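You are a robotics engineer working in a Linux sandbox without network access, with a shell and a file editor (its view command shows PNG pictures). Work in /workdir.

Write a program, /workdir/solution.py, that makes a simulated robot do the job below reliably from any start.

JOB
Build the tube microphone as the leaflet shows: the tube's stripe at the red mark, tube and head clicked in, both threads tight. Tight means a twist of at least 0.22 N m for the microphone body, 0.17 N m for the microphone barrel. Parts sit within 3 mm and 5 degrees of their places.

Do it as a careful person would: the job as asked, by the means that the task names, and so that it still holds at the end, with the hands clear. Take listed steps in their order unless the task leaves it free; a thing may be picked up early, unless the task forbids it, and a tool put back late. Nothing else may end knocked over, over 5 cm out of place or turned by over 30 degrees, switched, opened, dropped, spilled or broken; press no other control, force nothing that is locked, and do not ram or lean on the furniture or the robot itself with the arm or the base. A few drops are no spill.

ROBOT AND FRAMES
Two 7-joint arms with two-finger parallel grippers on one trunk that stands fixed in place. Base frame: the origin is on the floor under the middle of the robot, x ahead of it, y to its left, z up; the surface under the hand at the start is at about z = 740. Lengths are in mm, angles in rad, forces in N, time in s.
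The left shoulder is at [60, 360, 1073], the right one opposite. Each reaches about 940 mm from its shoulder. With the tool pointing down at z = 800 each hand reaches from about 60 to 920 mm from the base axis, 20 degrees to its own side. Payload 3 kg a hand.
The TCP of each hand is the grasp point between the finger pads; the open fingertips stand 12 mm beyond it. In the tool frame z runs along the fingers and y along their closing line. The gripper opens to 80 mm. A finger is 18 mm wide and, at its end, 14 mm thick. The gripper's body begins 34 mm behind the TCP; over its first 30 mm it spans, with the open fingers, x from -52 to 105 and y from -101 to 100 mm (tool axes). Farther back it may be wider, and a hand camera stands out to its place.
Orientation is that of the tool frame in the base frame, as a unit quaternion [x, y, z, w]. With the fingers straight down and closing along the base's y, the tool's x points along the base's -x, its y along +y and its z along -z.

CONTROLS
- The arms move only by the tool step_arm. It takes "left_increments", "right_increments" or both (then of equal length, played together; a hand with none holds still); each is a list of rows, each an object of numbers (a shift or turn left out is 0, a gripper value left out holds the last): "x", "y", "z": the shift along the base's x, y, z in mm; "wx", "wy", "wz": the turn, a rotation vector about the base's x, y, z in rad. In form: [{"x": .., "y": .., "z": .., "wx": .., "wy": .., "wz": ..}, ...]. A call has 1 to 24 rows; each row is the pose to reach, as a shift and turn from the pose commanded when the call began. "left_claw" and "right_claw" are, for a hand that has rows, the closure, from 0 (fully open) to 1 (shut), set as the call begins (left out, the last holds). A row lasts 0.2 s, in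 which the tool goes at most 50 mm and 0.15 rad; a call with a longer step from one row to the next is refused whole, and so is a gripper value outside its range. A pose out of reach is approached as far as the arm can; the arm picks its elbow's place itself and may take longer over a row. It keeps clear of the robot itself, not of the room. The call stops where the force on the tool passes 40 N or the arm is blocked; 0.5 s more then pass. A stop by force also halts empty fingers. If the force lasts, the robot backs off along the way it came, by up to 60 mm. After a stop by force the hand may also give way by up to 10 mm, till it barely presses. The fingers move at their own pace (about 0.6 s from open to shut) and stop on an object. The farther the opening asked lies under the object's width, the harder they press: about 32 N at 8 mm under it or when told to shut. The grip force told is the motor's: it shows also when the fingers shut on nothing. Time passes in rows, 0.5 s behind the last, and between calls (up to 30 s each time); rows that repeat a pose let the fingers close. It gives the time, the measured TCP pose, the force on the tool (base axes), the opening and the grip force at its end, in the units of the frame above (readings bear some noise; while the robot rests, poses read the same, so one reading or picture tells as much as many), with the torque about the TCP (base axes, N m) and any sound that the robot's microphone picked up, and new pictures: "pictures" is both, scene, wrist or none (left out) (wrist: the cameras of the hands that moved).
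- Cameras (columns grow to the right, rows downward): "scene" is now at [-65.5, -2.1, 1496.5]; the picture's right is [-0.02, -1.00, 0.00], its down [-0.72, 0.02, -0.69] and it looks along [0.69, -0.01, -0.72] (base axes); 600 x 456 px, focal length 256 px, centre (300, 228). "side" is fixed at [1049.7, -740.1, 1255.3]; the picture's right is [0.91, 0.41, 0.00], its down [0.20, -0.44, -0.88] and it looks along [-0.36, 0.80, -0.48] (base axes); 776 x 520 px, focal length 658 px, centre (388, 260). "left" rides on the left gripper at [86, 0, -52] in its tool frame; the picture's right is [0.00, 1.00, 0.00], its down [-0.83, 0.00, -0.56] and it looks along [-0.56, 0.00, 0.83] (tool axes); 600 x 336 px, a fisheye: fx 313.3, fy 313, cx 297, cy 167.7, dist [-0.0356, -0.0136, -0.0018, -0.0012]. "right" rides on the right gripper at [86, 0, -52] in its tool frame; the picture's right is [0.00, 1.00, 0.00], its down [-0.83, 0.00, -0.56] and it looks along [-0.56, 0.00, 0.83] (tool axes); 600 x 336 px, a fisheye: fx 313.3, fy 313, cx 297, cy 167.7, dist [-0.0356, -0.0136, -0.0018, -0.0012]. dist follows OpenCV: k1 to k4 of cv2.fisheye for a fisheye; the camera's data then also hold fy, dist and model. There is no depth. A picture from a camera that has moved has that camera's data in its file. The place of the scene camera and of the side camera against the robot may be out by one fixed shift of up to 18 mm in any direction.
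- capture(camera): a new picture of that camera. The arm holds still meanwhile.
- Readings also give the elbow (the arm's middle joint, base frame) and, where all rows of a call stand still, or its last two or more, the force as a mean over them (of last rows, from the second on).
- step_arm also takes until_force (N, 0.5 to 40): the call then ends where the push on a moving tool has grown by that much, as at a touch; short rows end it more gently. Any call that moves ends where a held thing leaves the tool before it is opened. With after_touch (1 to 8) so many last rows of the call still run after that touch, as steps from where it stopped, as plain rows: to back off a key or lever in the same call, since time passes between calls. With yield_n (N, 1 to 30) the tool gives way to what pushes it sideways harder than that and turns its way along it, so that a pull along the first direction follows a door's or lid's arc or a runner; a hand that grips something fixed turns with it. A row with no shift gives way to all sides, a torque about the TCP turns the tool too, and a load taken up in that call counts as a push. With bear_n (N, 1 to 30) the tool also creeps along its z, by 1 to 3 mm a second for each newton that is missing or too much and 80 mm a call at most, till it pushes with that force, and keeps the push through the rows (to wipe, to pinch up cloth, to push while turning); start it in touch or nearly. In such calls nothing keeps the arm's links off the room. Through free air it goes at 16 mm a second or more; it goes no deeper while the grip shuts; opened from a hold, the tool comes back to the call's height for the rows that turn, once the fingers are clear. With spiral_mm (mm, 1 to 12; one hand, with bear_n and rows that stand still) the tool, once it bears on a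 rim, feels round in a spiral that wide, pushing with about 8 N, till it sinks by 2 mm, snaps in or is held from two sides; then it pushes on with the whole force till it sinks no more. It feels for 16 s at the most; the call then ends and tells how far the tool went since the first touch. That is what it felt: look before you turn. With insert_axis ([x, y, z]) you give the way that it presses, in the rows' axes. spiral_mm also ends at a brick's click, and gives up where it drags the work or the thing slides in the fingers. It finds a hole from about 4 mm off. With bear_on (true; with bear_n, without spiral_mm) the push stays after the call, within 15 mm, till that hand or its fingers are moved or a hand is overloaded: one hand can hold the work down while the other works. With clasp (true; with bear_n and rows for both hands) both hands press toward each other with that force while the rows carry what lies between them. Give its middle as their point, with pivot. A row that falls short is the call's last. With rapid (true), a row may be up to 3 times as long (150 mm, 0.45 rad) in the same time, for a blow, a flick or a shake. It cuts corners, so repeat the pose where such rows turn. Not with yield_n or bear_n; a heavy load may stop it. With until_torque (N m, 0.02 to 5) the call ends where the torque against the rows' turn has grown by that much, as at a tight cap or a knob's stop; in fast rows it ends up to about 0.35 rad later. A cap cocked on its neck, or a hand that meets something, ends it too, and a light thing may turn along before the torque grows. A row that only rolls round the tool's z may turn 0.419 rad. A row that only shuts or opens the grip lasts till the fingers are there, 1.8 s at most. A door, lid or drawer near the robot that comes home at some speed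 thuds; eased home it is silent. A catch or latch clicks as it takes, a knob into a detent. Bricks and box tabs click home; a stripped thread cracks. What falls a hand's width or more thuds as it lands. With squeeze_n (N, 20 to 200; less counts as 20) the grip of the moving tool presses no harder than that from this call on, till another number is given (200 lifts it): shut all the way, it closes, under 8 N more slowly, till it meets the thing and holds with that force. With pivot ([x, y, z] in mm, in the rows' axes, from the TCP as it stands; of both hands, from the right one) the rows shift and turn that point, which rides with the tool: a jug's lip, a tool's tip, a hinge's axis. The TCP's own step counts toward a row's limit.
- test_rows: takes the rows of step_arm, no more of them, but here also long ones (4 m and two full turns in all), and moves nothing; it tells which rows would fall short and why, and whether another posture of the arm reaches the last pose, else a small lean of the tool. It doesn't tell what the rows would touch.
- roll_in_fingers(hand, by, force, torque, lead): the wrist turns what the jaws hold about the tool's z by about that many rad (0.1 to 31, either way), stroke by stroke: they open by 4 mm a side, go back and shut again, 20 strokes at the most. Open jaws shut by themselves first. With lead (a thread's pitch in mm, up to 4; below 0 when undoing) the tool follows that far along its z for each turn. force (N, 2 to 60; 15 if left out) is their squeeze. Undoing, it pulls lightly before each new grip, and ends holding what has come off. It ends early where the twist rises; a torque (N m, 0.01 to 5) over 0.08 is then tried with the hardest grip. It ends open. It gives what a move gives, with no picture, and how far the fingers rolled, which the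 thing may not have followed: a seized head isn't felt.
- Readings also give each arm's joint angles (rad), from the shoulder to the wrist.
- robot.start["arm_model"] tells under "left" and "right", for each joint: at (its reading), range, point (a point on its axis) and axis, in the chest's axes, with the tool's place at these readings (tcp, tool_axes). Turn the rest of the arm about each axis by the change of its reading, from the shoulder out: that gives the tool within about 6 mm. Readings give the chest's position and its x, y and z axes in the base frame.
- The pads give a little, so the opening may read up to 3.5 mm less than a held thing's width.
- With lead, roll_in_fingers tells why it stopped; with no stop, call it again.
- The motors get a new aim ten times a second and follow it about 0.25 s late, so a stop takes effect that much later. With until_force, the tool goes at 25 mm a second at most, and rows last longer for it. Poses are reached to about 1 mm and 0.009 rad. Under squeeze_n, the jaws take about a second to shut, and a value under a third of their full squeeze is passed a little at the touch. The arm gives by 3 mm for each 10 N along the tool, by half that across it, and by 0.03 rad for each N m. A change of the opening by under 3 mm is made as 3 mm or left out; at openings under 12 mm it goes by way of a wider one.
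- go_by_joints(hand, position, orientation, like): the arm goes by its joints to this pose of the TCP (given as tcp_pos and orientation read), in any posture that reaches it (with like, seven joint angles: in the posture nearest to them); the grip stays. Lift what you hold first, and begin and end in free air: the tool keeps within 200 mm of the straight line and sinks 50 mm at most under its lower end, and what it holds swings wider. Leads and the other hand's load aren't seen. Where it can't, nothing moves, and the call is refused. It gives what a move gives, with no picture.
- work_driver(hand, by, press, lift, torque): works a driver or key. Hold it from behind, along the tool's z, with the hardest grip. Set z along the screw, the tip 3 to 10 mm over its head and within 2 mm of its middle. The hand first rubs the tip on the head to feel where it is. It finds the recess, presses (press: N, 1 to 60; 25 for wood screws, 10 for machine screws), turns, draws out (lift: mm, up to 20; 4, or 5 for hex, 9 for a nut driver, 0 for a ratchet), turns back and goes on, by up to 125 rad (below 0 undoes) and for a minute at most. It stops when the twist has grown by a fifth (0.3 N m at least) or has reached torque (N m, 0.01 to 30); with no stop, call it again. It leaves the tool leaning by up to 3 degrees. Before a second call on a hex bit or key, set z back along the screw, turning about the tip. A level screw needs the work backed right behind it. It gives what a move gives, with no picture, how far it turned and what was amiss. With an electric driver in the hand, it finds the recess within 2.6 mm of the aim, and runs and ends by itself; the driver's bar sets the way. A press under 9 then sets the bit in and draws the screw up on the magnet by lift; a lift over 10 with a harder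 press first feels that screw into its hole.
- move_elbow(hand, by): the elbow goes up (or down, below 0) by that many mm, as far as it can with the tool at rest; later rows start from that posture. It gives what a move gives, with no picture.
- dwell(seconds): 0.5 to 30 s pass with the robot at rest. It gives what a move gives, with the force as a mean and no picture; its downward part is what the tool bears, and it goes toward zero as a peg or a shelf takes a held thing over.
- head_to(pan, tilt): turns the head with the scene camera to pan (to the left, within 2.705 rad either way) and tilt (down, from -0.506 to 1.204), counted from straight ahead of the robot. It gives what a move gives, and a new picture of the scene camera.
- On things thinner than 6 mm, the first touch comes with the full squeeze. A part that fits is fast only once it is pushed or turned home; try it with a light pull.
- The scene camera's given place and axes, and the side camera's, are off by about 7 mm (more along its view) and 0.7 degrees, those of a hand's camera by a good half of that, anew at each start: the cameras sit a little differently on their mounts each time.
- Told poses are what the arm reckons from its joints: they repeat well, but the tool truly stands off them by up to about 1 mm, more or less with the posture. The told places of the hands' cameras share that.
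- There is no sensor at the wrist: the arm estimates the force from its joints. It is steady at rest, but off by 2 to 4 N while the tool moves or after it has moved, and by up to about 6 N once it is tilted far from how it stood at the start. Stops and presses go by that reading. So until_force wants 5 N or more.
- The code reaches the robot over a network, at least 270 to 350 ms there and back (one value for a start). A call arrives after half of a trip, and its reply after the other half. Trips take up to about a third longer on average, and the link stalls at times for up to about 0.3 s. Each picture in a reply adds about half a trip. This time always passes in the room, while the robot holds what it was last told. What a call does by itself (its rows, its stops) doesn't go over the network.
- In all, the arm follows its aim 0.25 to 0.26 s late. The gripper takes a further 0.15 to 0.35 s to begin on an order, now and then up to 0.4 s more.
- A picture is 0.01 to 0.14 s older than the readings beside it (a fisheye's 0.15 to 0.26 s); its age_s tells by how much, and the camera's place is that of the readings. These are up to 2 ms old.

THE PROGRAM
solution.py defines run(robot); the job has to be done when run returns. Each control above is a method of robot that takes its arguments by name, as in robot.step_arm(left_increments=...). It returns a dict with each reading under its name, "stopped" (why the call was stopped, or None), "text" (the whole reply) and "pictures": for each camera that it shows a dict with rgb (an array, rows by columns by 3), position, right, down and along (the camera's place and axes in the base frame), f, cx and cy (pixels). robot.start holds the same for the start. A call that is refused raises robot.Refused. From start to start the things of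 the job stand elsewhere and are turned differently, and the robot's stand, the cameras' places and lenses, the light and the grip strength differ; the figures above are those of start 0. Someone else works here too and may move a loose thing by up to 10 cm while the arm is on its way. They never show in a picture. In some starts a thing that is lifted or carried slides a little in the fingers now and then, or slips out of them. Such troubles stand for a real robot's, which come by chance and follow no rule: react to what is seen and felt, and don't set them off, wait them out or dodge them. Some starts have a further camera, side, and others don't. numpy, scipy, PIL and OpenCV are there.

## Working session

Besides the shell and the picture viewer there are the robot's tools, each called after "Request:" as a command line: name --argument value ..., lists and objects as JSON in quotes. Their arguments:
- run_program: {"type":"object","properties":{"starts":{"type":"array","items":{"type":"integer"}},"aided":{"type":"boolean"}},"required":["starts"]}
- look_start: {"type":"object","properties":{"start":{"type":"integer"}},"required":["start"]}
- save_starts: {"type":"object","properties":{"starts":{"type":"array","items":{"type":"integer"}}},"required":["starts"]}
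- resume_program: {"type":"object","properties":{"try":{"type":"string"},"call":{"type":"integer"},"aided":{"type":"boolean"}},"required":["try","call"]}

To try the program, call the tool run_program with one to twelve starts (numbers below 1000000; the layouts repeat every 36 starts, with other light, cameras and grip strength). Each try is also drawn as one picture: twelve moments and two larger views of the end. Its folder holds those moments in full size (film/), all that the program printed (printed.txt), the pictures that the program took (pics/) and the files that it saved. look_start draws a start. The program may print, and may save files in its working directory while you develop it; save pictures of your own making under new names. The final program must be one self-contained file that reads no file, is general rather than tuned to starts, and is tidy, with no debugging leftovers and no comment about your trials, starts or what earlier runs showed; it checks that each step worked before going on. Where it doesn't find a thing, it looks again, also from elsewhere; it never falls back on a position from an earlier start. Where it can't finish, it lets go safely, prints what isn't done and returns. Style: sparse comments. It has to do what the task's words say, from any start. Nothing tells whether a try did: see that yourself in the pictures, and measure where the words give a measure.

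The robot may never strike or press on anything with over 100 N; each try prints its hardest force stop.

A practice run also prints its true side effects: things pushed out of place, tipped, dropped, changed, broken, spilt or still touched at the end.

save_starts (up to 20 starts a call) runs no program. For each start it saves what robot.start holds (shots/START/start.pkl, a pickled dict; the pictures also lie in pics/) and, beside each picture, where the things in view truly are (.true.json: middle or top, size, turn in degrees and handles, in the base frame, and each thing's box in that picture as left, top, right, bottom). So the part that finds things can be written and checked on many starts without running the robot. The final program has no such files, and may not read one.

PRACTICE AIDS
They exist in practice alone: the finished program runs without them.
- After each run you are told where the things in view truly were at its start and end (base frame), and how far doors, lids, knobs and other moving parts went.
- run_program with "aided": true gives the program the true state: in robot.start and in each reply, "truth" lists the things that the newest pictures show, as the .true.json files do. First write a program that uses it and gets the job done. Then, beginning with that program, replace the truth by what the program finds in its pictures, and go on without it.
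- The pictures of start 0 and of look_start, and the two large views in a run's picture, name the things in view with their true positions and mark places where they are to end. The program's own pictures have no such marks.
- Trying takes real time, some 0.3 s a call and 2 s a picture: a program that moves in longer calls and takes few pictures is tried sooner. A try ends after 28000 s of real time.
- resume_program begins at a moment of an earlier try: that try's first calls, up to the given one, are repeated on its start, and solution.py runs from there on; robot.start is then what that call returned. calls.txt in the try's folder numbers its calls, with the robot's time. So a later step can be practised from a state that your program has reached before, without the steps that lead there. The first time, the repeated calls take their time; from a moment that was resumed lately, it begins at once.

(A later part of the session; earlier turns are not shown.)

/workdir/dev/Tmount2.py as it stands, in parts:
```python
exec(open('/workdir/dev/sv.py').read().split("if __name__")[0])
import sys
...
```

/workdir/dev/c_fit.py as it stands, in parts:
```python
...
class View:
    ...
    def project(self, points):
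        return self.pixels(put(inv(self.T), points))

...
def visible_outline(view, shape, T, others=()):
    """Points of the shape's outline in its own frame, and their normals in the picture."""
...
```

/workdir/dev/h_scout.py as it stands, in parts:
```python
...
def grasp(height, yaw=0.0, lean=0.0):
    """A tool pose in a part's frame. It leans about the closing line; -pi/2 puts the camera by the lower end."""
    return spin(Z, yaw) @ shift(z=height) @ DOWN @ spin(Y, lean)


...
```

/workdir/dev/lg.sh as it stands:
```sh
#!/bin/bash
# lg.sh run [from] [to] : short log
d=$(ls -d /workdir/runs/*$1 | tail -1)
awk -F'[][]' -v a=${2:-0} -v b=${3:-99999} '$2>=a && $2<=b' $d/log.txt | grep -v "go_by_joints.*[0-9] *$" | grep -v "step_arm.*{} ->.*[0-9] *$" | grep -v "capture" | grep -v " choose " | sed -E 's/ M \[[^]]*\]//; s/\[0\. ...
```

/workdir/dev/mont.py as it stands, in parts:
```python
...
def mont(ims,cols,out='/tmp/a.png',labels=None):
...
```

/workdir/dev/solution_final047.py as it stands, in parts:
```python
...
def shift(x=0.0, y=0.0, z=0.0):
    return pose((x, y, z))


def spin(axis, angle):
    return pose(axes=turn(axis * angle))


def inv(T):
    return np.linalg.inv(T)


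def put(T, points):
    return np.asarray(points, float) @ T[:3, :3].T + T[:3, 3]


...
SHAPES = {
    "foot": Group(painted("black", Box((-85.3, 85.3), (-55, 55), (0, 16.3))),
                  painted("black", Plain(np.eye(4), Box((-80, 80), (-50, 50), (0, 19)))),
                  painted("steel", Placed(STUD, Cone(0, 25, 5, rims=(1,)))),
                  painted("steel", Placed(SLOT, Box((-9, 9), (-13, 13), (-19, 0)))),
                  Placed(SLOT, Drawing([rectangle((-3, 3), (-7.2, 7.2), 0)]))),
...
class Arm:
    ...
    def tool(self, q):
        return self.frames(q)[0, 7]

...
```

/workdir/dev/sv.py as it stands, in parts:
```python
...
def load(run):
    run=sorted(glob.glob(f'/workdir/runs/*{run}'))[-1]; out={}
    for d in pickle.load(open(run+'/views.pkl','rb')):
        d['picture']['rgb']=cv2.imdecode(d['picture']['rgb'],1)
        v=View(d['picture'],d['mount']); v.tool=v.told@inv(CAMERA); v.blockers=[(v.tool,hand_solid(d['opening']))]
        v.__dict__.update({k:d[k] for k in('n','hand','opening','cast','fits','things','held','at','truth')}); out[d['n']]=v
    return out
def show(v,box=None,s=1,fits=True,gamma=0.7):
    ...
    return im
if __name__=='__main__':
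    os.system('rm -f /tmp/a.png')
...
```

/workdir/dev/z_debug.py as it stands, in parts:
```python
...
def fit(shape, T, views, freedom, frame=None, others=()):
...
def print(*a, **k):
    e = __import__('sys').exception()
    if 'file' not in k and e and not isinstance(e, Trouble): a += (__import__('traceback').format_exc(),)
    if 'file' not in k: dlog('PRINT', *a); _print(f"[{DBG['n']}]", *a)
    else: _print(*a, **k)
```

```bash
cd /workdir/dev; W=230 ./lg.sh 058_start341 160 350 | grep -v " fit group"
```

```text
[165] fit tube check_load 0.55 at [655.6 4.31 864.52] moved [ 0.71 0.09 -0.42] [-0. 0. -0.]
[165] check_load right tube at [-0.27 1.2 35.77] z [ 0.03 0. -1. ] TRUE tube [655.0, 4.0, 887.0] yaw -81.0 tilt 1 z [850.0, 923.0]
[165] sight_work [641.65 -22.43 739.79] hd -119 tilt 0 TRUE foot [642.0, -24.0, 762.0] yaw -119.0 tilt 0 z [740.0, 785.0]
[167] fit tube check_load 0.61 at [655.57 4.06 846.45] moved [ 0.45 -0.03 -0.6 ] [ 0. 0. -0.]
[167] check_load right tube at [-0.38 1.62 35.16] z [ 0.03 0. -1. ] TRUE tube [656.0, 4.0, 868.0] yaw -81.0 tilt 1 z [831.0, 904.0]
[167] sight_work [641.45 -23.04 739.95] hd -119 tilt 0 TRUE foot [642.0, -24.0, 762.0] yaw -119.0 tilt 0 z [740.0, 785.0]
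[169] fit tube check_load 0.54 at [655.61 3.24 840.5 ] moved [ 0.1 0. -0.35] [-0. 0. 0.]
[169] check_load right tube at [-0.4 1.7 34.81] z [ 0.03 0. -1. ] TRUE tube [656.0, 3.0, 862.0] yaw -82.0 tilt 2 z [825.0, 898.0]
[169] sight_work [641.21 -22.67 739.82] hd -119 tilt 0 TRUE foot [642.0, -24.0, 762.0] yaw -119.0 tilt 0 z [740.0, 785.0]
[171] t434 step_arm right [ 0. 0. -21. 0. 0. 0.] {'until_force': 7} -> [657.2 0.8 858.7] F [-2.2 1.5 0.5] w 25.5 35.7 stopped in row 7 (right hand): felt; 
[171] height right tube 2.5
[171] height right tube 2.5
[171] height right tube 2.5
[171] height right tube 2.5
[172] t438 step_arm right [ 0. 0. -13.7 0. 0. 0. ] {'until_force': 24} -> [657.7 -0.1 857. ] F [-1.9 -0.9 0.9] w 25.5 36.2 heard: snap stopped in row 14 (right hand): felt; 
[173] t440 step_arm right {'right_claw': 0.48} -> [657.7 -0.1 857. ] F [-1.7 1.2 0. ] w 41.5 0.1 
[175] sight_work [641.25 -22.89 739.68] hd -119 tilt 0 TRUE foot [642.0, -24.0, 762.0] yaw -119.0 tilt 0 z [740.0, 785.0]
[175] fit tube <genexpr> 0.24 at [656.33 2.92 820.89] moved [ 0.69 -0.54 0.59] [ 0.13 0.04 -0. ]
[175] fit tube <genexpr> 0.37 at [656.02 3.48 824.15] moved [ 0.38 0.02 -0.15] [ 0.01 -0.04 -0. ]
[175] stands_at tube inf TRUE tube [657.0, 3.0, 843.0] yaw -81.0 tilt 0 z [807.0, 879.0]
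[175] PRINT Trouble with the tube: the tube doesn't sit in its place.
[177] sight_work [641.06 -23.13 739.8 ] hd -119 tilt 0 TRUE foot [642.0, -24.0, 762.0] yaw -119.0 tilt 0 z [740.0, 785.0]
[177] fit tube <genexpr> 0.66 at [656.35 2.91 820.3 ] moved [ 0.77 -0.24 -0.12] [-0.02 0.09 -0. ]
[177] fit tube <genexpr> 0.49 at [655.59 2.95 823.86] moved [ 0.01 -0.21 -0.55] [ 0.07 0.07 -0. ]
[177] stands_at tube -0.1 TRUE tube [657.0, 3.0, 843.0] yaw -81.0 tilt 0 z [807.0, 879.0]
[180] t455 step_arm left {'left_claw': 1.0} -> [ 400.4 519.8 1130.1] F [-1.4 0.5 0.7] w 0.0 27.7 
[183] sight_work [641.06 -22.36 739.9 ] hd -119 tilt 0 TRUE foot [642.0, -24.0, 762.0] yaw -119.0 tilt 0 z [740.0, 785.0]
[185] t464 step_arm left [ 0.06 -0.02 -19.5 0. 0. 0. ] {'until_force': 10} -> [656. 2.5 891.4] F [0.5 0.3 0.2] w 0.0 28.2 stopped in row 7 (left hand): felt; 
[187] t468 step_arm left {'left_claw': 0.0} -> [654.7 2.1 940.7] F [0.2 0. 0.1] w 80.0 0.0 
[188] sight_work [641.9 -22.78 739.94] hd -119 tilt 0 TRUE foot [642.0, -24.0, 762.0] yaw -119.0 tilt 0 z [740.0, 785.0]
[188] fit tube <genexpr> 0.57 at [656.9 2.79 820.61] moved [ 0.63 -0.8 0.06] [ 0.08 -0. -0. ]
[188] fit tube <genexpr> 0.40 at [656.77 3.54 824.47] moved [ 0.5 -0.05 -0.08] [ 0.05 -0.02 -0. ]
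[188] stands_at tube 0.1 TRUE tube [657.0, 3.0, 843.0] yaw -81.0 tilt 0 z [807.0, 879.0]
[188] DONE tube True TRUE tube [657.0, 3.0, 843.0] yaw -81.0 tilt 0 z [807.0, 879.0]
[188] CHECKPOINT ring
[189] t470 step_arm left {'left_claw': 0.31} -> [654.7 2. 940.7] F [ 0.2 -0.1 0. ] w 55.0 0.1 
[191] spot ring True [771.2 217.7 740. ] hd 0 tilt 0
[194] spot ring True [771.05 217.84 740. ] hd 0 tilt 0
[198] t481 step_arm left [ -0. 0. -25. 0. 0. 0.] {'until_force': 12} -> [770.8 216.4 754.7] F [-0.4 -0.8 -0.5] w 55.0 0.0 
[199] t483 step_arm left {'left_claw': 0.58} -> [770.9 216.3 754.7] F [-1.7 -0.4 1.9] w 28.0 14.2 stopped in row 3 (left hand): the held thing left the tool; 
[200] t484 step_arm left [-0.08 0.46 -0.44 -0.01 0. 0. ] {'left_claw': 0.58} -> [770.7 217. 754.5] F [-0.3 -1. -0.1] w 34.5 3.2 
[204] fit ring check_load 0.31 at [657.27 4.8 903.76] moved [-0.87 -0.03 4.49] [ 0. -0. 0.]
[204] check_load left ring at [ 0. -0. 14.] z [-0. -0. -1.] TRUE ring [657.0, 4.0, 909.0] yaw -66.0 tilt 1 z [902.0, 915.0]
[204] sight_work [641.9 -23.08 739.91] hd -119 tilt 0 TRUE foot [642.0, -24.0, 762.0] yaw -119.0 tilt 0 z [740.0, 785.0]
[206] fit ring check_load 0.35 at [656.04 -0.15 884.99] moved [-1.4 0.01 5.35] [0. 0. 0.]
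[206] check_load left ring at [ 0. -0. 14.] z [-0. -0. -1.] TRUE ring [656.0, -1.0, 891.0] yaw -67.0 tilt 1 z [885.0, 897.0]
[206] sight_work [642.15 -22.52 739.86] hd -119 tilt 0 TRUE foot [642.0, -24.0, 762.0] yaw -119.0 tilt 0 z [740.0, 785.0]
[208] fit ring check_load 0.35 at [657.17 2.48 879.98] moved [-0.39 0. 4.25] [ 0. -0. 0.]
[208] check_load left ring at [ 0. -0. 14.] z [-0. -0. -1.] TRUE ring [657.0, 1.0, 885.0] yaw -66.0 tilt 1 z [878.0, 891.0]
[208] sight_work [642.03 -23.07 739.85] hd -119 tilt 0 TRUE foot [642.0, -24.0, 762.0] yaw -119.0 tilt 0 z [740.0, 785.0]
[210] t500 step_arm left [ 0. 0. -17. 0. 0. 0.] {'until_force': 7} -> [656.8 1.5 887.1] F [ 1.4 1.6 -0.1] w 37.0 12.5 stopped in row 6 (left hand): felt; 
[210] height left ring 36.6
[211] PRINT Trouble with the ring: the ring doesn't go on.
[213] fit ring check_load 0.49 at [654.87 2.43 902.87] moved [-2.25 0.02 5.98] [-0. 0. -0.]
[213] check_load left ring at [ 0. -0. 14.] z [-0. -0. -1.] TRUE ring [656.0, 3.0, 910.0] yaw -126.0 tilt 6 z [901.0, 918.0]
[213] sight_work [642.41 -23.47 739.9 ] hd -119 tilt 0 TRUE foot [642.0, -24.0, 762.0] yaw -119.0 tilt 0 z [740.0, 785.0]
[215] fit ring check_load 0.40 at [656.02 1.54 884.32] moved [-1.64 0.03 5.67] [-0. 0. 0.]
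[215] check_load left ring at [ 0. -0. 14.] z [-0. -0. -1.] TRUE ring [657.0, 1.0, 891.0] yaw -127.0 tilt 6 z [882.0, 899.0]
[215] sight_work [642.76 -22.92 739.96] hd -119 tilt 0 TRUE foot [642.0, -24.0, 762.0] yaw -119.0 tilt 0 z [740.0, 785.0]
[217] fit ring check_load 0.43 at [655.39 1.83 877.7 ] moved [-2.23 0.01 6.12] [-0. 0. 0.]
[217] check_load left ring at [ 0. -0. 14.] z [-0. -0. -1.] TRUE ring [657.0, 2.0, 885.0] yaw -126.0 tilt 6 z [876.0, 893.0]
[217] sight_work [642.8 -22.87 739.97] hd -119 tilt 0 TRUE foot [642.0, -24.0, 762.0] yaw -119.0 tilt 0 z [740.0, 785.0]
[219] t514 step_arm left [ 0. 0. -17. 0. 0. 0.] {'until_force': 7} -> [657.3 1.5 888.5] F [0.8 0.3 0. ] w 37.2 13.5 stopped in row 6 (left hand): felt; 
[219] height left ring 37.4
[220] PRINT Trouble with the ring: the ring doesn't go on.
[221] fit ring check_load 0.53 at [656.98 1.83 893.58] moved [-1.56 0.03 5.45] [-0. -0. 0.]
[221] check_load left ring at [ 0. -0. 14.] z [-0. -0. -1.] TRUE ring [658.0, 2.0, 900.0] yaw -126.0 tilt 5 z [892.0, 908.0]
[224] t525 step_arm left [ -0.15 -1.09 -68.04 -0. -0. 0. ] {'until_force': 6} -> [770.5 149.5 759.9] F [0.9 0.4 0.1] w 37.2 13.1 stopped in row 19 (left hand): felt; 
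[225] t526 step_arm left [-0.95 -0.59 -9.24 0. 0. -0. ] {'until_force': 18} -> [770. 149.3 758.8] F [-3.4 2.8 13.8] w 37.2 13.5 
[226] t528 step_arm left {'left_claw': 0.37} -> [769.8 149.2 758.7] F [0.8 0.2 0. ] w 50.2 0.1 
[227] put_down left 
[228] t532 step_arm left {'left_claw': 0.31} -> [768.8 148.7 810.6] F [ 0.2 0.4 -0.2] w 55.2 0.1 
[230] best ring q 0.41 [770.38 149.28 740. ] hd 0 tilt 0
[230] spot ring True [770.18 149.39 740. ] hd -45 tilt 0
[233] best ring q 0.33 [770.15 149.55 740. ] hd 0 tilt 0
[233] spot ring True [770.12 149.54 740. ] hd -45 tilt 0
[237] t545 step_arm left [ -0. -0. -25. 0. 0. 0.] {'until_force': 12} -> [769.8 148.1 754.3] F [ 0.2 -1.4 -0.5] w 55.2 0.0 
[238] t547 step_arm left {'left_claw': 0.58} -> [769.7 148.1 754.3] F [ 0.4 -1.3 -0.2] w 34.2 3.2 
[242] fit ring check_load 0.37 at [657.54 5.25 907.78] moved [-0.93 -0.06 0.82] [-0. 0. 0.]
[242] check_load left ring at [ 0. 0. 14.] z [-0. 0. -1.] TRUE ring [659.0, 5.0, 914.0] yaw -96.0 tilt 0 z [908.0, 920.0]
[242] sight_work [642.63 -22.71 739.89] hd -119 tilt 0 TRUE foot [642.0, -24.0, 762.0] yaw -119.0 tilt 0 z [740.0, 785.0]
[244] fit ring check_load 0.48 at [655.84 0.81 889.14] moved [-0.98 -0.02 1.15] [ 0. 0. -0.]
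[244] check_load left ring at [ 0. 0. 14.] z [-0. 0. -1.] TRUE ring [657.0, 1.0, 896.0] yaw -97.0 tilt 0 z [890.0, 902.0]
[244] sight_work [642.69 -22.84 739.86] hd -119 tilt 0 TRUE foot [642.0, -24.0, 762.0] yaw -119.0 tilt 0 z [740.0, 785.0]
[246] fit ring check_load 0.41 at [656.54 2.31 882.64] moved [-0.98 -0.04 1.13] [0. 0. 0.]
[246] check_load left ring at [ 0. 0. 14.] z [-0. 0. -1.] TRUE ring [658.0, 2.0, 889.0] yaw -96.0 tilt 0 z [883.0, 895.0]
[246] sight_work [642.43 -22.89 739.99] hd -119 tilt 0 TRUE foot [642.0, -24.0, 762.0] yaw -119.0 tilt 0 z [740.0, 785.0]
[248] t562 step_arm left [ 0. 0. -17. 0. 0. 0.] {'until_force': 7} -> [657.2 1.8 883.2] F [-2. 1.5 5.3] w 37.0 13.3 
[248] height left ring 32.8
[249] t564 step_arm left {'left_claw': 0.37} -> [657.1 1.8 882.9] F [0.1 0.1 0.1] w 50.5 0.1 
[251] sight_work [642.51 -23.38 739.9 ] hd -119 tilt 0 TRUE foot [642.0, -24.0, 762.0] yaw -119.0 tilt 0 z [740.0, 785.0]
[251] fit ring <genexpr> 0.30 at [657.16 3.8 836.18] moved [-0.31 1.62 -0.39] [-0.06 -0.01 -0. ]
[251] fit ring <genexpr> 0.46 at [655.21 2.25 842.66] moved [-2.27 0.07 2.09] [-0.02 -0.22 0. ]
[251] fit ring <genexpr> 0.48 at [656.19 2.76 845.59] moved [-1.28 0.58 1.02] [-0.05 -0.05 -0. ]
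[251] stands_at ring inf TRUE ring [657.0, 2.0, 868.0] yaw -97.0 tilt 9 z [858.0, 877.0]
[251] PRINT Trouble with the ring: the ring doesn't sit in its place.
[276] sight_work [642.69 -22.72 739.93] hd -119 tilt 0 TRUE foot [642.0, -24.0, 762.0] yaw -119.0 tilt 0 z [740.0, 785.0]
[276] fit ring <genexpr> 0.31 at [657.71 3.68 836.17] moved [ 0. 0.87 -0.43] [-0.06 0. -0. ]
[276] fit ring <genexpr> 0.41 at [655.53 2.38 843.05] moved [-2.17 -0.42 2.46] [ 0.06 -0.22 0. ]
[276] fit ring <genexpr> 0.47 at [656.52 3.07 846.04] moved [-1.19 0.27 1.44] [ 0.02 -0.1 -0. ]
[276] stands_at ring inf TRUE ring [657.0, 2.0, 868.0] yaw -97.0 tilt 9 z [858.0, 877.0]
[279] t623 step_arm left {'left_claw': 0.25} -> [ 399.8 519.4 1129.9] F [0.1 1.5 0.9] w 60.5 0.1 
[282] sight_work [642.46 -22.89 739.85] hd -119 tilt 0 TRUE foot [642.0, -24.0, 762.0] yaw -119.0 tilt 0 z [740.0, 785.0]
[284] t631 step_arm left [ 0.08 0. -25. 0. 0. 0. ] {'until_force': 12} -> [656.8 2.8 876.3] F [0.9 0.2 1.2] w 60.5 0.0 
[285] t633 step_arm left {'left_claw': 0.58} -> [656.8 2.6 876.5] F [1.5 0.4 1. ] w 38.2 21.2 
[286] pluck_ring True
[287] fit ring check_load 0.34 at [660.66 1.21 910.92] moved [ 3.75 0.03 -3.41] [ 0. -0. -0.]
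[287] check_load left ring at [-0. 0. 14.] z [-0. 0. -1.] TRUE ring [657.0, 2.0, 913.0] yaw -97.0 tilt 9 z [903.0, 922.0]
[289] t644 step_arm left [ -0.61 -1.01 -67.98 -0. -0. -0. ] {'until_force': 6} -> [769.1 149.3 752.4] F [-0.1 0.7 3.1] w 37.5 17.4 
[290] t646 step_arm left {'left_claw': 0.32} -> [769.3 149.1 752.4] F [1.3 0. 3.3] w 54.2 0.0 
[291] put_down left 
[293] best ring q 0.34 [769.65 149.96 740. ] hd 0 tilt 0
[293] spot ring True [769.63 149.89 740. ] hd -120 tilt 0
[296] best ring q 0.37 [769.27 149.73 740. ] hd 0 tilt 0
[296] spot ring True [769.22 149.71 740. ] hd -120 tilt 0
[300] t660 step_arm left [ -0. -0. -25. 0. 0. 0.] {'until_force': 12} -> [768.8 149.2 755.2] F [ 0.2 -0.2 0.5] w 54.5 0.1 
[301] t662 step_arm left {'left_claw': 0.58} -> [768.7 149.3 755.4] F [ 0.3 -0.1 1.1] w 34.2 3.3 
[305] fit ring check_load 0.37 at [657.31 3.91 903.63] moved [-0.2 -0.02 5.05] [ 0. -0. 0.]
[305] check_load left ring at [-0. 0. 14.] z [-0. 0. -1.] TRUE ring [657.0, 3.0, 909.0] yaw -81.0 tilt 0 z [903.0, 915.0]
[305] sight_work [641.9 -22.55 739.73] hd -119 tilt 0 TRUE foot [642.0, -24.0, 762.0] yaw -119.0 tilt 0 z [740.0, 785.0]
[307] fit ring check_load 0.38 at [655.66 2.68 884.21] moved [-0.89 0.01 5.85] [0. 0. 0.]
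[307] check_load left ring at [-0. 0. 14.] z [-0. 0. -1.] TRUE ring [656.0, 2.0, 890.0] yaw -81.0 tilt 0 z [884.0, 896.0]
[307] sight_work [641.91 -22.84 739.69] hd -119 tilt 0 TRUE foot [642.0, -24.0, 762.0] yaw -119.0 tilt 0 z [740.0, 785.0]
[309] fit ring check_load 0.39 at [657.12 3.55 877.87] moved [-0.46 0.06 5.35] [0. 0. 0.]
[309] check_load left ring at [-0. 0. 14.] z [-0. 0. -1.] TRUE ring [657.0, 3.0, 883.0] yaw -82.0 tilt 0 z [877.0, 890.0]
[309] sight_work [642.08 -22.9 739.63] hd -119 tilt 0 TRUE foot [642.0, -24.0, 762.0] yaw -119.0 tilt 0 z [740.0, 785.0]
[311] t677 step_arm left [ 0. 0. -17. 0. 0. 0.] {'until_force': 7} -> [656.4 1.6 880.1] F [0.5 2.4 1. ] w 37.0 13.4 
[311] height left ring 29.3
[312] t678 step_arm left {'left_claw': 0.37} -> [656.3 1.2 880.2] F [0.7 0.3 0.1] w 50.2 0.0 
[314] sight_work [642.15 -22.86 739.74] hd -119 tilt 0 TRUE foot [642.0, -24.0, 762.0] yaw -119.0 tilt 0 z [740.0, 785.0]
[314] fit ring <genexpr> 0.53 at [656.61 2.98 837.22] moved [-0.42 0.23 0.82] [-0.01 -0.01 -0. ]
[314] fit ring <genexpr> 0.64 at [657.65 2.53 839.99] moved [ 0.61 -0.22 -0.42] [ 0.08 0.1 -0. ]
[314] fit ring <genexpr> 0.71 at [658.83 2.3 842.92] moved [ 1.79 -0.45 -1.49] [ 0.16 0.2 -0. ]
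[314] stands_at ring 6.5 TRUE ring [657.0, 2.0, 844.0] yaw -81.0 tilt 0 z [838.0, 850.0]
[314] PRINT Trouble with the ring: the ring doesn't sit in its place.
[319] sight_work [642.18 -22.83 739.7 ] hd -118 tilt 0 TRUE foot [642.0, -24.0, 762.0] yaw -119.0 tilt 0 z [740.0, 785.0]
[319] fit ring <genexpr> 0.62 at [656.63 2.81 836.94] moved [-0.34 -0.02 0.57] [-0.05 0.02 0. ]
[319] fit ring <genexpr> 0.63 at [657.8 2.24 839.71] moved [ 0.82 -0.58 -0.66] [ 0.07 0.11 -0. ]
[319] fit ring <genexpr> 0.71 at [658.93 1.7 842.37] moved [ 1.95 -1.12 -2. ] [0.16 0.2 0. ]
[319] stands_at ring 6.0 TRUE ring [657.0, 2.0, 844.0] yaw -81.0 tilt 0 z [838.0, 850.0]
[320] t695 step_arm right {'right_claw': 0.61} -> [656.7 2.3 920.5] F [-0.2 -0.2 -0.5] w 30.5 0.0 
[323] sight_work [642.57 -22.96 739.66] hd -119 tilt 0 TRUE foot [642.0, -24.0, 762.0] yaw -119.0 tilt 0 z [740.0, 785.0]
[325] t704 step_arm right [ 0.07 0. -22. 0. 0. 0. ] {'until_force': 10} -> [656.6 2.7 862.5] F [-1.5 0.7 -0.6] w 30.5 0.1 stopped in row 8 (right hand): felt; 
[327] t708 step_arm right {'right_claw': 0.0} -> [656.9 2.8 910.4] F [-0.1 1.4 -0.7] w 80.0 0.0 
[328] sight_work [642.24 -22.97 739.64] hd -119 tilt 0 TRUE foot [642.0, -24.0, 762.0] yaw -119.0 tilt 0 z [740.0, 785.0]
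[328] fit ring <genexpr> 0.51 at [656.97 2.89 837.17] moved [-0.35 0.37 0.86] [-0.07 -0.01 -0. ]
[328] fit ring <genexpr> 0.62 at [658.47 2.8 840.3 ] moved [ 1.15 0.28 -0.01] [-0. 0.18 -0. ]
[328] fit ring <genexpr> 0.73 at [659.44 2.71 842.29] moved [ 2.12 0.19 -2.02] [0.02 0.21 0. ]
[328] stands_at ring 6.0 TRUE ring [657.0, 3.0, 844.0] yaw -81.0 tilt 0 z [838.0, 850.0]
[328] DONE ring True TRUE ring [657.0, 3.0, 844.0] yaw -81.0 tilt 0 z [838.0, 850.0]
[328] CHECKPOINT barrel
[329] t711 step_arm right {'right_claw': 0.15} -> [656.9 2.8 910.4] F [-0.4 1.3 -0.7] w 68.0 0.1 
[331] spot barrel True [ 809.5 -244.64 766.48] hd 166 tilt 90
[334] spot barrel True [ 809.04 -245.56 766.28] hd 166 tilt 89
[338] t723 step_arm right [ -0.29 0.08 -25. 0. 0. 0. ] {'until_force': 12} -> [ 783.2 -239.5 767.6] F [-0.4 1.1 1. ] w 68.0 0.0 
[339] t725 step_arm right {'right_claw': 0.5} -> [ 782.9 -239.4 767. ] F [-0.4 1.6 1.1] w 50.8 35.6 
[345] t738 step_arm left {'left_claw': 0.15} -> [ 399.7 519.9 1129.8] F [0.1 0.6 0. ] w 68.2 0.1 
[346] fit barrel check_load 0.70 at [ 629.73 -254.56 804.43] moved [ 0.32 -0.01 -0.07] [0. 0. 0.]
[346] check_load right barrel at [ 0.07 0.01 26.32] z [-1. -0. 0.] TRUE barrel [630.0, -216.0, 841.0] yaw -90.0 tilt 45 z [786.0, 896.0]
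[350] fit barrel held_in 0.56 at [ 630.04 -252.31 804.14] moved [-1.39 -0.31 1.8 ] [-0. 0.15 0. ]
[350] fit barrel held_in 0.51 at [ 630.14 -188.82 865.85] moved [-1.91 -0.29 3. ] [0. 0.52 0. ]
```

```bash
cd /workdir/dev; W=200 ./lg.sh 058_start336 280 303; grep " capture" /workdir/runs/058_start336/log.txt | awk -F'[][]' '$2>=280 && $2<=375{printf "%s ",$2}'; python3 sv.py r058_start336 c3 s1.1 $(grep " capture" /workdir/runs/058_start336/log.txt | awk -F'[][]' '$2>=285 && $2<=346{printf "%s ",$2}')
```

```text
[282] best head q 0.42 [ 604.82 -267.79 765.02] hd 46 tilt 90
[282] spot head True [ 605.15 -267.63 764.95] hd 46 tilt 90
[285] best head q 0.18 [ 578.5 -292.91 766.9 ] hd -174 tilt 61
[285] spot head True [ 604.74 -268.04 765.32] hd 46 tilt 91
[289] t725 step_arm right [ 8.15 8.42 -22.09 0. 0. 0. ] {'until_force': 12} -> [ 581.2 -292.5 770. ] F [ 0.8 0.8 -0.9] w 39.4 0.1 
[290] t727 step_arm right {'right_claw': 0.86} -> [ 581. -292.5 770.1] F [ 0.9 1. -0.8] w 22.2 33.6 
[298] t743 step_arm left {'left_claw': 0.18} -> [ 400.2 520.2 1130.6] F [ 0.6 -0.4 -0.7] w 67.1 0.1 
[299] fit head check_load 0.39 at [630.29 97.87 897.97] moved [ 0.58 0.07 -0.42] [-0. 0. 0.]
[299] check_load right head at [ -4.3 -0.07 -33.69] z [-0.88 -0. 0.48] TRUE head [633.0, 93.0, 890.0] yaw -62.0 tilt 49 z [848.0, 932.0]
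282 285 299 304 306 313 315 324 326 328 340 345 352 354 356 366 371 373 
```

View /tmp/a.png

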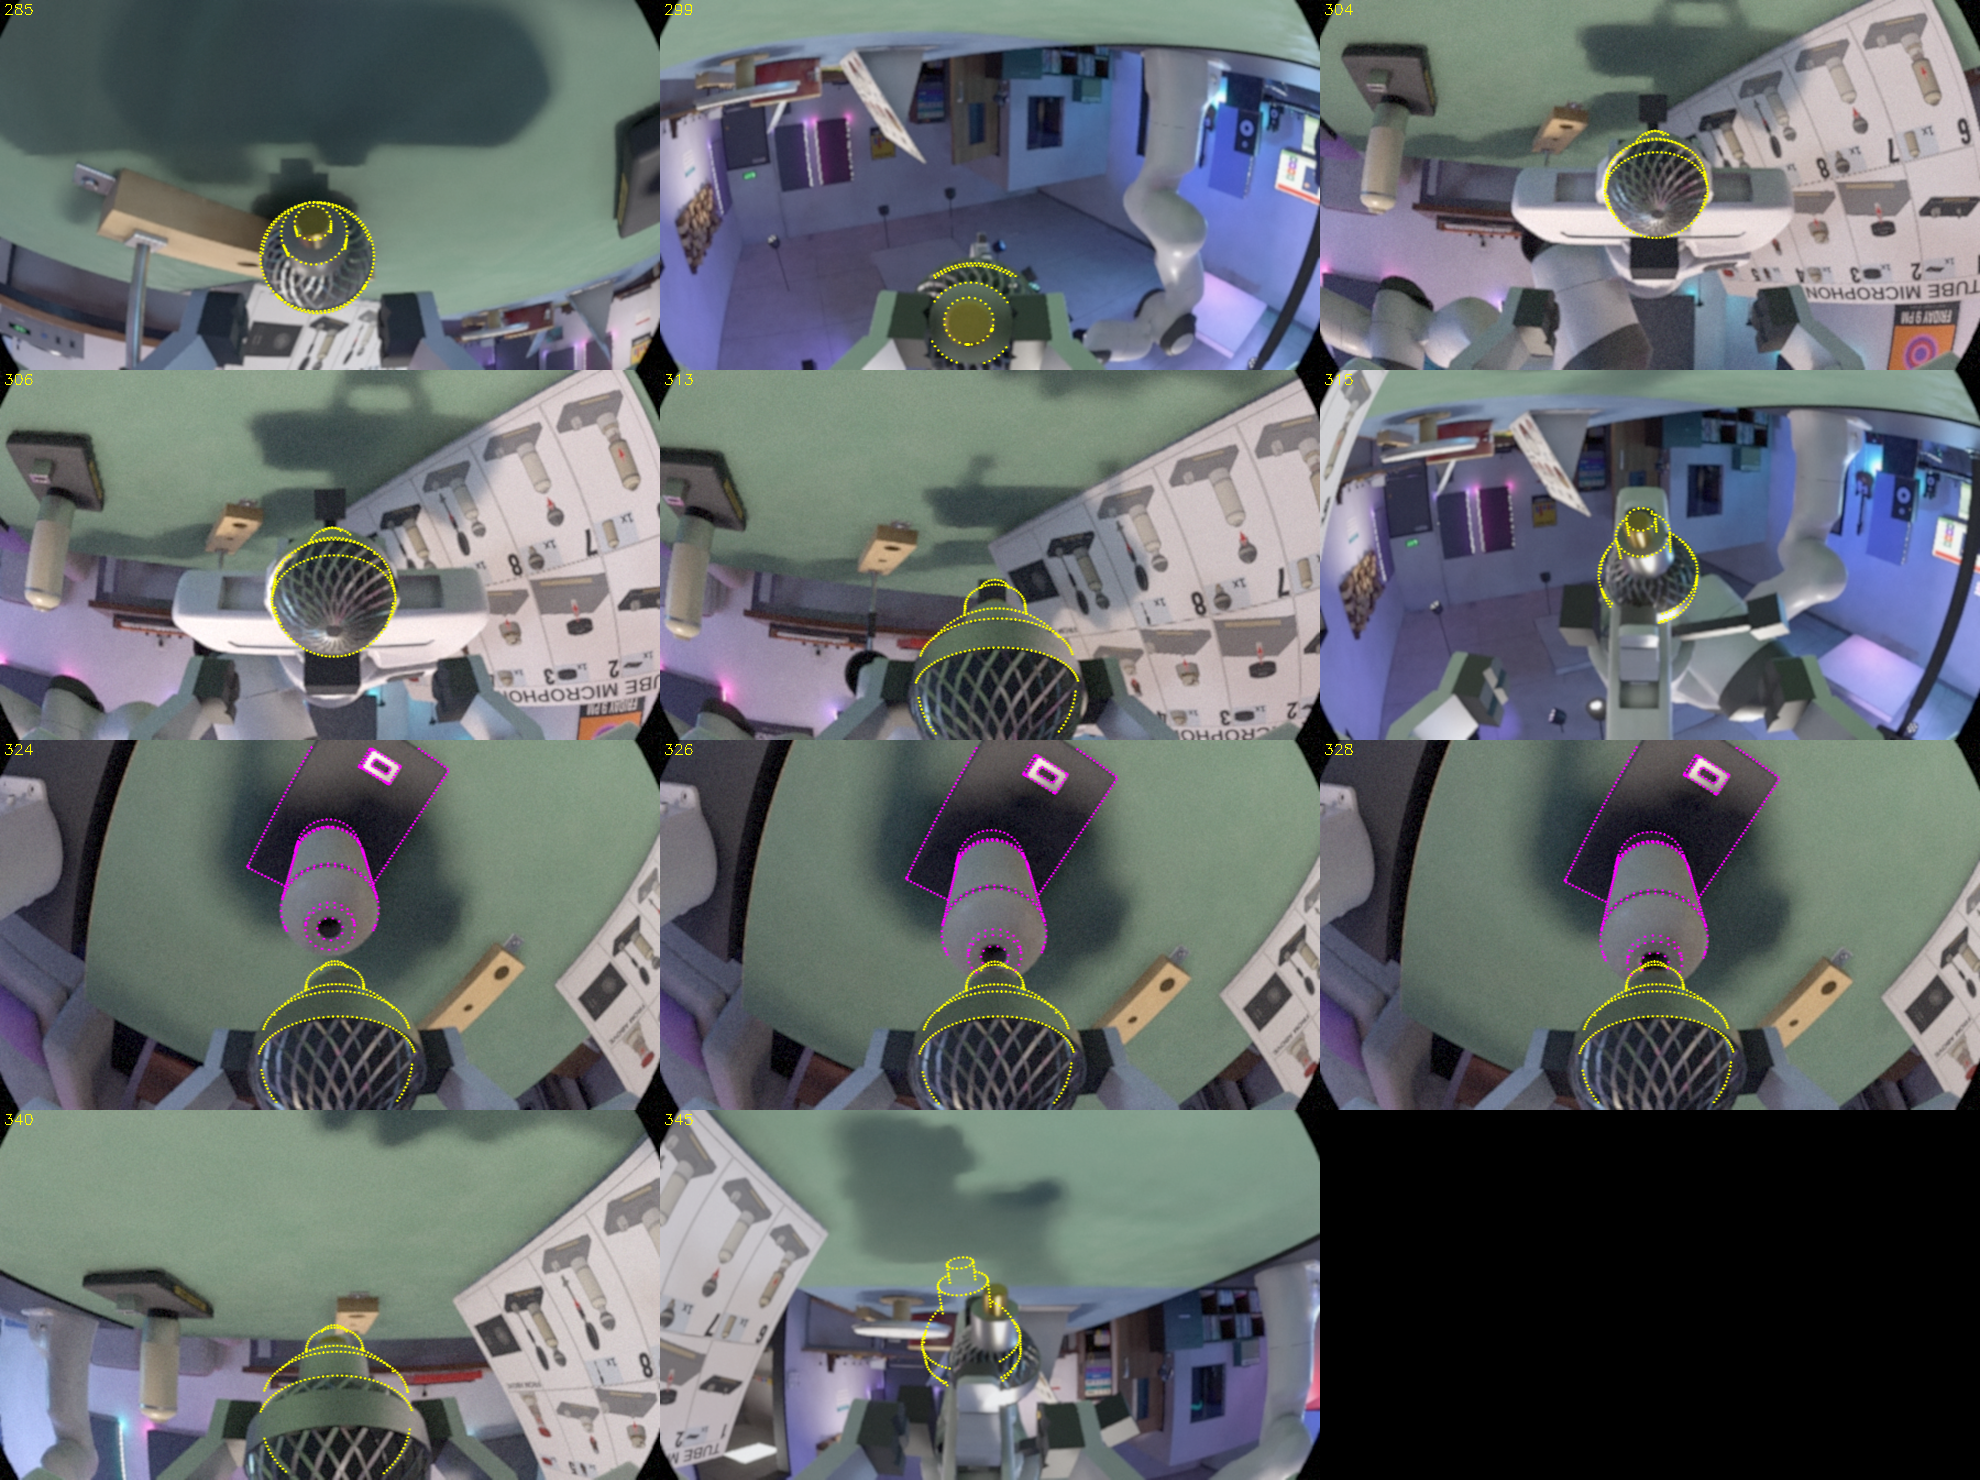

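```bash
cd /workdir/dev; cat > Tdrift.py <<'E'
import glob,re,sys
import numpy as np
name=sys.argv[1]
mid={'head':-11,'tube':22,'barrel':52,'washer':7,'body':24,'shield':110,'ring':6}[name]
for d in sorted(sum((glob.glob(f'/workdir/runs/{b}_start*') for b in sys.argv[2:]),[])):
    L=open(d+'/log.txt').read().split('\n'); out=[]
    for i,l in enumerate(L):
        m=re.search(rf'fit {name} check_load (\S+) at \[([^]]*)\]',l)
        if m:
            g=re.search(r'at \[([^]]*)\] z \[([^]]*)\] TRUE \w+ \[([^]]*)\] yaw (\S+) tilt (\d+)',L[i+1])
            if not g: continue
            G=np.array(g[1].split(),float); z=np.array(g[2].split(),float)
            if z[2]>-0.7: continue
            at=np.array(m[2].split(),float); tr=np.array(g[3].split(','),float)
            e=at+(0,0,mid)-tr
            out.append(f"{m[1]}({G[0]:.1f},{G[2]:.1f})"+(f"e{np.hypot(*e[:2]):.0f},{e[2]:.0f}t{g[5]}" if int(g[5])<20 else ''))
    print(d[-12:],*out[:7])
E
python3 Tdrift.py head 046 055 057 058
```

```text
046_start288 0.77(-0.4,-0.5) 0.75(-0.3,-0.3)e1,1t1 0.71(-0.5,-0.3)e1,1t0 0.76(-0.5,-0.4)e1,0t1
046_start289 0.78(-0.1,-0.9) 0.60(0.2,-0.0)e1,1t2 0.61(0.2,0.1)e1,1t2 0.62(0.3,0.1)e0,1t2
046_start290 0.79(0.4,1.4) 0.78(0.2,1.2)e1,1t0 0.86(-0.1,0.8)e1,1t0 0.85(-0.1,0.8)e0,1t0
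046_start291 0.63(1.3,1.2) 0.71(0.7,0.6)e1,1t0 0.74(0.6,0.5)e1,1t0 0.74(0.4,0.3)e1,1t0
046_start292 0.74(0.0,0.6) 0.75(-0.3,0.4)e0,2t0 0.77(-0.3,0.4)e1,2t1 0.79(-0.3,0.4)e1,2t1
046_start293 0.76(-0.2,0.4) 0.79(0.3,0.9)e0,1t0 0.79(0.4,1.0)e0,0t1 0.76(0.4,1.0)e0,1t0
046_start294 0.84(1.0,0.7) 0.84(2.1,1.9)e1,-1t1 0.84(2.1,1.9)e1,-0t1 0.84(1.9,1.7)e1,-0t1
046_start295 0.75(1.0,1.0) 0.83(0.6,0.7)e1,1t0 0.82(0.5,0.7)e0,0t0 0.81(0.4,0.6)e1,1t0
046_start296 0.78(-0.6,-0.5) 0.78(-0.8,0.5)e1,1t0 0.74(-0.7,0.6)e1,1t0 0.72(-0.9,0.5)e1,1t1
046_start297 0.76(-0.3,0.4) 0.82(-0.2,0.4)e0,-0t1 0.78(-0.4,0.2)e0,0t1 0.77(-0.7,-0.1)e0,1t1
046_start298 0.72(-0.1,-0.0) 0.83(-0.0,0.1)e1,1t0 0.81(-0.3,-0.1)e1,1t0 0.81(-0.5,-0.3)e1,1t0
046_start299 0.62(0.9,0.7) 0.78(0.1,-0.1)e1,1t1 0.73(-0.0,-0.1)e1,1t1 0.71(-0.1,-0.3)e1,1t1
055_start312 0.77(0.6,1.2) 0.82(0.2,0.8)e1,2t1 0.83(0.2,0.8)e1,1t1 0.81(0.1,0.8)e0,1t0
055_start313 0.73(-0.1,1.1) 0.70(1.6,-0.0)e1,1t1 0.70(1.4,-0.2)e2,1t1 0.69(1.3,-0.3)e2,1t1
055_start314 0.74(0.5,0.9) 0.82(-0.0,0.2)e1,1t1 0.83(-0.2,0.0)e1,2t1 0.81(-0.3,-0.1)e1,2t1
055_start315 0.79(-0.1,-0.1) 0.78(0.5,0.6)e1,1t0 0.77(0.6,0.7)e0,0t0 0.77(0.6,0.6)e0,1t0
055_start316 0.70(-1.2,-0.4) 0.74(-1.5,-0.5)e1,2t1 0.71(-1.5,-0.5)e0,2t1 0.74(-1.5,-0.5)e1,1t1
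055_start317 0.85(0.6,2.3) 0.82(0.8,2.5)e1,1t0 0.83(0.7,2.4)e1,1t0 0.81(0.6,2.4)e1,1t1
055_start318 0.65(-0.3,0.5) 0.71(-0.2,0.6)e1,2t1 0.73(-0.1,0.6)e1,1t1 0.72(-0.2,0.6)e1,1t1
055_start319 0.65(0.2,0.8) 0.73(-0.0,0.4)e1,1t1 0.74(-0.1,0.3)e1,1t1 0.72(-0.3,0.1)e1,2t1
055_start320 0.79(-1.3,-0.8) 0.59(0.1,0.8)e1,-0t1 0.60(0.3,1.0)e1,-1t1 0.68(0.5,1.1)e2,-0t1
055_start321 0.67(-0.2,0.4) 0.71(-0.3,0.3)e1,1t1 0.68(-0.3,0.3)e1,1t1 0.71(-0.3,0.3)e1,2t1
055_start322
055_start339
057_start303 0.61(-0.2,0.1) 0.70(0.1,0.4)e1,1t1 0.66(0.3,0.5)e1,2t1 0.71(0.2,0.5)e2,2t1
057_start322 0.80(0.0,-0.0) 0.87(-0.2,-0.2)e1,1t0 0.83(-0.2,-0.2)e1,1t0 0.81(-0.2,-0.2)e1,1t0
057_start323 0.82(-0.6,0.4) 0.85(-0.1,0.7)e1,1t0 0.86(-0.2,0.7)e1,1t1 0.90(-0.3,0.6)e1,1t0
057_start324 0.77(-1.3,-0.1) 0.85(-0.6,0.7)e1,1t1 0.84(-0.9,0.4)e2,1t0 0.84(-0.9,0.4)e1,1t1
057_start325 0.86(0.0,0.1) 0.86(-0.2,-0.2)e1,1t1 0.83(-0.4,-0.3)e0,1t1 0.78(-0.5,-0.4)e0,1t1
057_start326 0.78(0.9,0.5) 0.83(0.9,0.4)e1,0t0 0.87(0.8,0.2)e0,1t0 0.86(0.6,0.1)e1,1t0
057_start327 0.78(0.6,1.0) 0.82(0.4,0.8)e1,1t0 0.82(0.3,0.7)e1,1t0 0.83(0.2,0.6)e1,1t0
057_start328 0.45(-0.3,0.3) 0.76(-0.5,0.1)e1,2t0 0.75(-0.6,0.1)e0,1t0 0.79(-0.7,0.1)e0,1t0
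057_start329 0.62(-0.2,0.6) 0.67(0.2,0.9)e1,-0t1 0.69(0.5,1.2)e1,-0t1 0.74(0.3,1.0)e1,0t1
057_start330 0.79(-0.4,0.1) 0.80(0.1,0.6)e0,0t1 0.82(0.1,0.6)e1,1t0 0.77(-0.2,0.4)e0,1t1
057_start339 0.62(0.5,-0.2) 0.64(0.9,0.2)e1,2t1 0.65(0.7,-0.1)e1,2t1 0.69(0.8,0.0)e0,2t1
s/057_start5 0.65(1.0,-0.2) 0.75(1.9,0.5)e1,0t0 0.74(1.8,0.5)e1,-0t1 0.71(1.6,0.3)e1,0t0
058_start331 0.73(-0.1,0.7) 0.82(-0.1,0.8)e1,1t0 0.77(-0.2,0.7)e1,1t1 0.75(-0.3,0.6)e0,2t1
058_start332 0.68(-0.5,-0.0) 0.63(1.1,1.8)e1,0t1 0.65(1.3,1.9)e1,-0t1 0.63(1.0,1.7)e1,0t1
058_start333 0.79(-1.7,-0.6) 0.82(-1.2,-0.1)e1,2t1 0.82(-1.1,0.1)e1,2t1 0.76(-1.2,-0.1)e1,2t1
058_start334 0.75(0.3,0.6) 0.87(0.1,0.5)e0,1t0 0.84(0.1,0.5)e0,2t0 0.83(0.0,0.5)e1,1t0
058_start335 0.68(-0.9,-0.6) 0.81(-1.4,-1.1)e2,2t1 0.81(-1.4,-1.1)e1,2t1 0.78(-1.6,-1.2)e1,2t1
058_start336 0.44(-2.5,4.7) 0.41(1.3,6.7)e7,-9t5 0.44(2.1,7.5)e8,-10t5 0.45(2.4,7.9)e9,-10t5 0.30(2.4,7.9) 0.31(2.4,7.9)e11,-21t5 0.32(2.4,7.9)e11,-21t5
058_start337 0.85(-0.3,0.5) 0.87(-0.6,0.2)e1,1t0 0.85(-0.4,0.3)e1,1t1 0.86(-0.6,0.2)e0,1t1
058_start338 0.61(-0.5,0.2) 0.63(-0.1,0.7)e1,0t1 0.67(-0.2,0.6)e1,1t1 0.65(-0.2,0.6)e1,1t1
058_start340 0.71(-0.1,0.7) 0.65(0.2,1.1)e1,1t1 0.67(0.2,1.1)e1,0t1 0.70(0.2,1.1)e1,1t1
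058_start341 0.68(0.6,2.2) 0.74(1.0,3.8)e1,1t0 0.73(1.0,3.8)e1,0t0 0.77(0.8,3.6)e1,1t0
058_start342 0.74(0.4,0.3) 0.70(0.5,0.4)e2,0t0 0.71(0.4,0.4)e1,0t0 0.71(0.3,0.2)e1,1t0
058_start343 0.79(-0.3,-0.0) 0.87(-0.1,0.1)e1,1t1 0.85(-0.1,0.2)e1,1t0 0.83(-0.2,0.1)e1,1t1
```

```bash
cd /workdir/dev; cat > Tmulti.py <<'E'
exec(open('/workdir/dev/sv.py').read().split("if __name__")[0])
V=load('058_start336'); ims=[]
nominal=inv(grasp(1,np.pi))
for n in (313,324,340,352):
    v=V[n]; name,grip=v.held[v.hand]
    grip0=V[313].held['left'][1]
    res=[]
    for dx in (-6,-3,0,3,6):
      for dz in (-6,-3,0,3,6):
        for tilt in (-0.1,0,0.1):
            T,s=fit(SHAPES[name],v.tool@shift(dx,0,dz)@spin(Y,tilt)@grip0,[v],(1.5,0.5,1.5,1e-4,0.04,1e-4),v.tool)
            res.append((s,inv(v.tool)@T))
    res.sort(key=lambda r:-r[0])
    print(n,'start grip',grip[:3,3])
    for s,g in res[:5]: print('   ',round(s,2),g[:3,3],g[:3,2])
    v.fits=[(name,None,1,v.project(put(v.tool@res[0][1],visible_outline(v,SHAPES[name],v.tool@res[0][1])[0])),'x')]
    ims.append(show(v,(180,150,420,336),3)); ims.append(show(v,(180,150,420,336),3,False))
print(V[313].mount[:3,3],V[315].mount[:3,3])
mont(ims,4)
E
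python3 Tmulti.py
```

```text
313 start grip [ 0. -0.  1.]
    0.68 [ 7.74 -0.12 -4.29] [ 0.16  0.   -0.99]
    0.67 [ 6.64 -0.26 -3.18] [ 0.16 -0.   -0.99]
    0.64 [ 6.61 -0.2  -3.17] [ 0.16 -0.   -0.99]
    0.62 [ 6.12 -0.19 -2.6 ] [ 0.16  0.   -0.99]
    0.58 [ 6.07 -0.19 -2.46] [ 0.15 -0.   -0.99]
324 start grip [ 2.15 -0.    4.86]
    0.7 [ 7.48 -0.1  -4.2 ] [ 0.17 -0.   -0.99]
    0.7 [ 6.93 -0.09 -3.63] [ 0.17 -0.   -0.99]
    0.67 [ 6.84 -0.18 -3.5 ] [ 0.17 -0.   -0.99]
    0.6 [ 5.92 -0.06 -2.55] [ 0.16  0.   -0.99]
    0.59 [ 5.29 -0.01 -1.87] [ 0.16 -0.   -0.99]
340 start grip [-2.94 -0.04  7.66]
    0.45 [ 3.62 -0.03 -6.61] [-0.03  0.   -1.  ]
    0.44 [ 3.44  0.24 -5.18] [-0.08  0.   -1.  ]
    0.44 [ 3.48 -0.   -6.28] [-0.04 -0.   -1.  ]
    0.44 [ 4.25  0.03 -6.98] [-0.04  0.   -1.  ]
    0.44 [ 3.83  0.13 -6.44] [-0.04 -0.   -1.  ]
352 start grip [-3.12 -0.04  7.59]
    0.48 [ 2.92 -0.43 -5.97] [-0.03  0.   -1.  ]
    0.47 [ 3.23 -0.43 -6.42] [-0.01  0.   -1.  ]
    0.46 [ 2.73 -0.37 -5.63] [-0.04  0.   -1.  ]
    0.44 [ 2.83 -0.34 -6.15] [-0.01  0.   -1.  ]
    0.43 [ 0.94  0.11 -4.4 ] [-0.02  0.   -1.  ]
[-2.19 -3.02 -8.47] [4.2  0.09 3.9 ]
```

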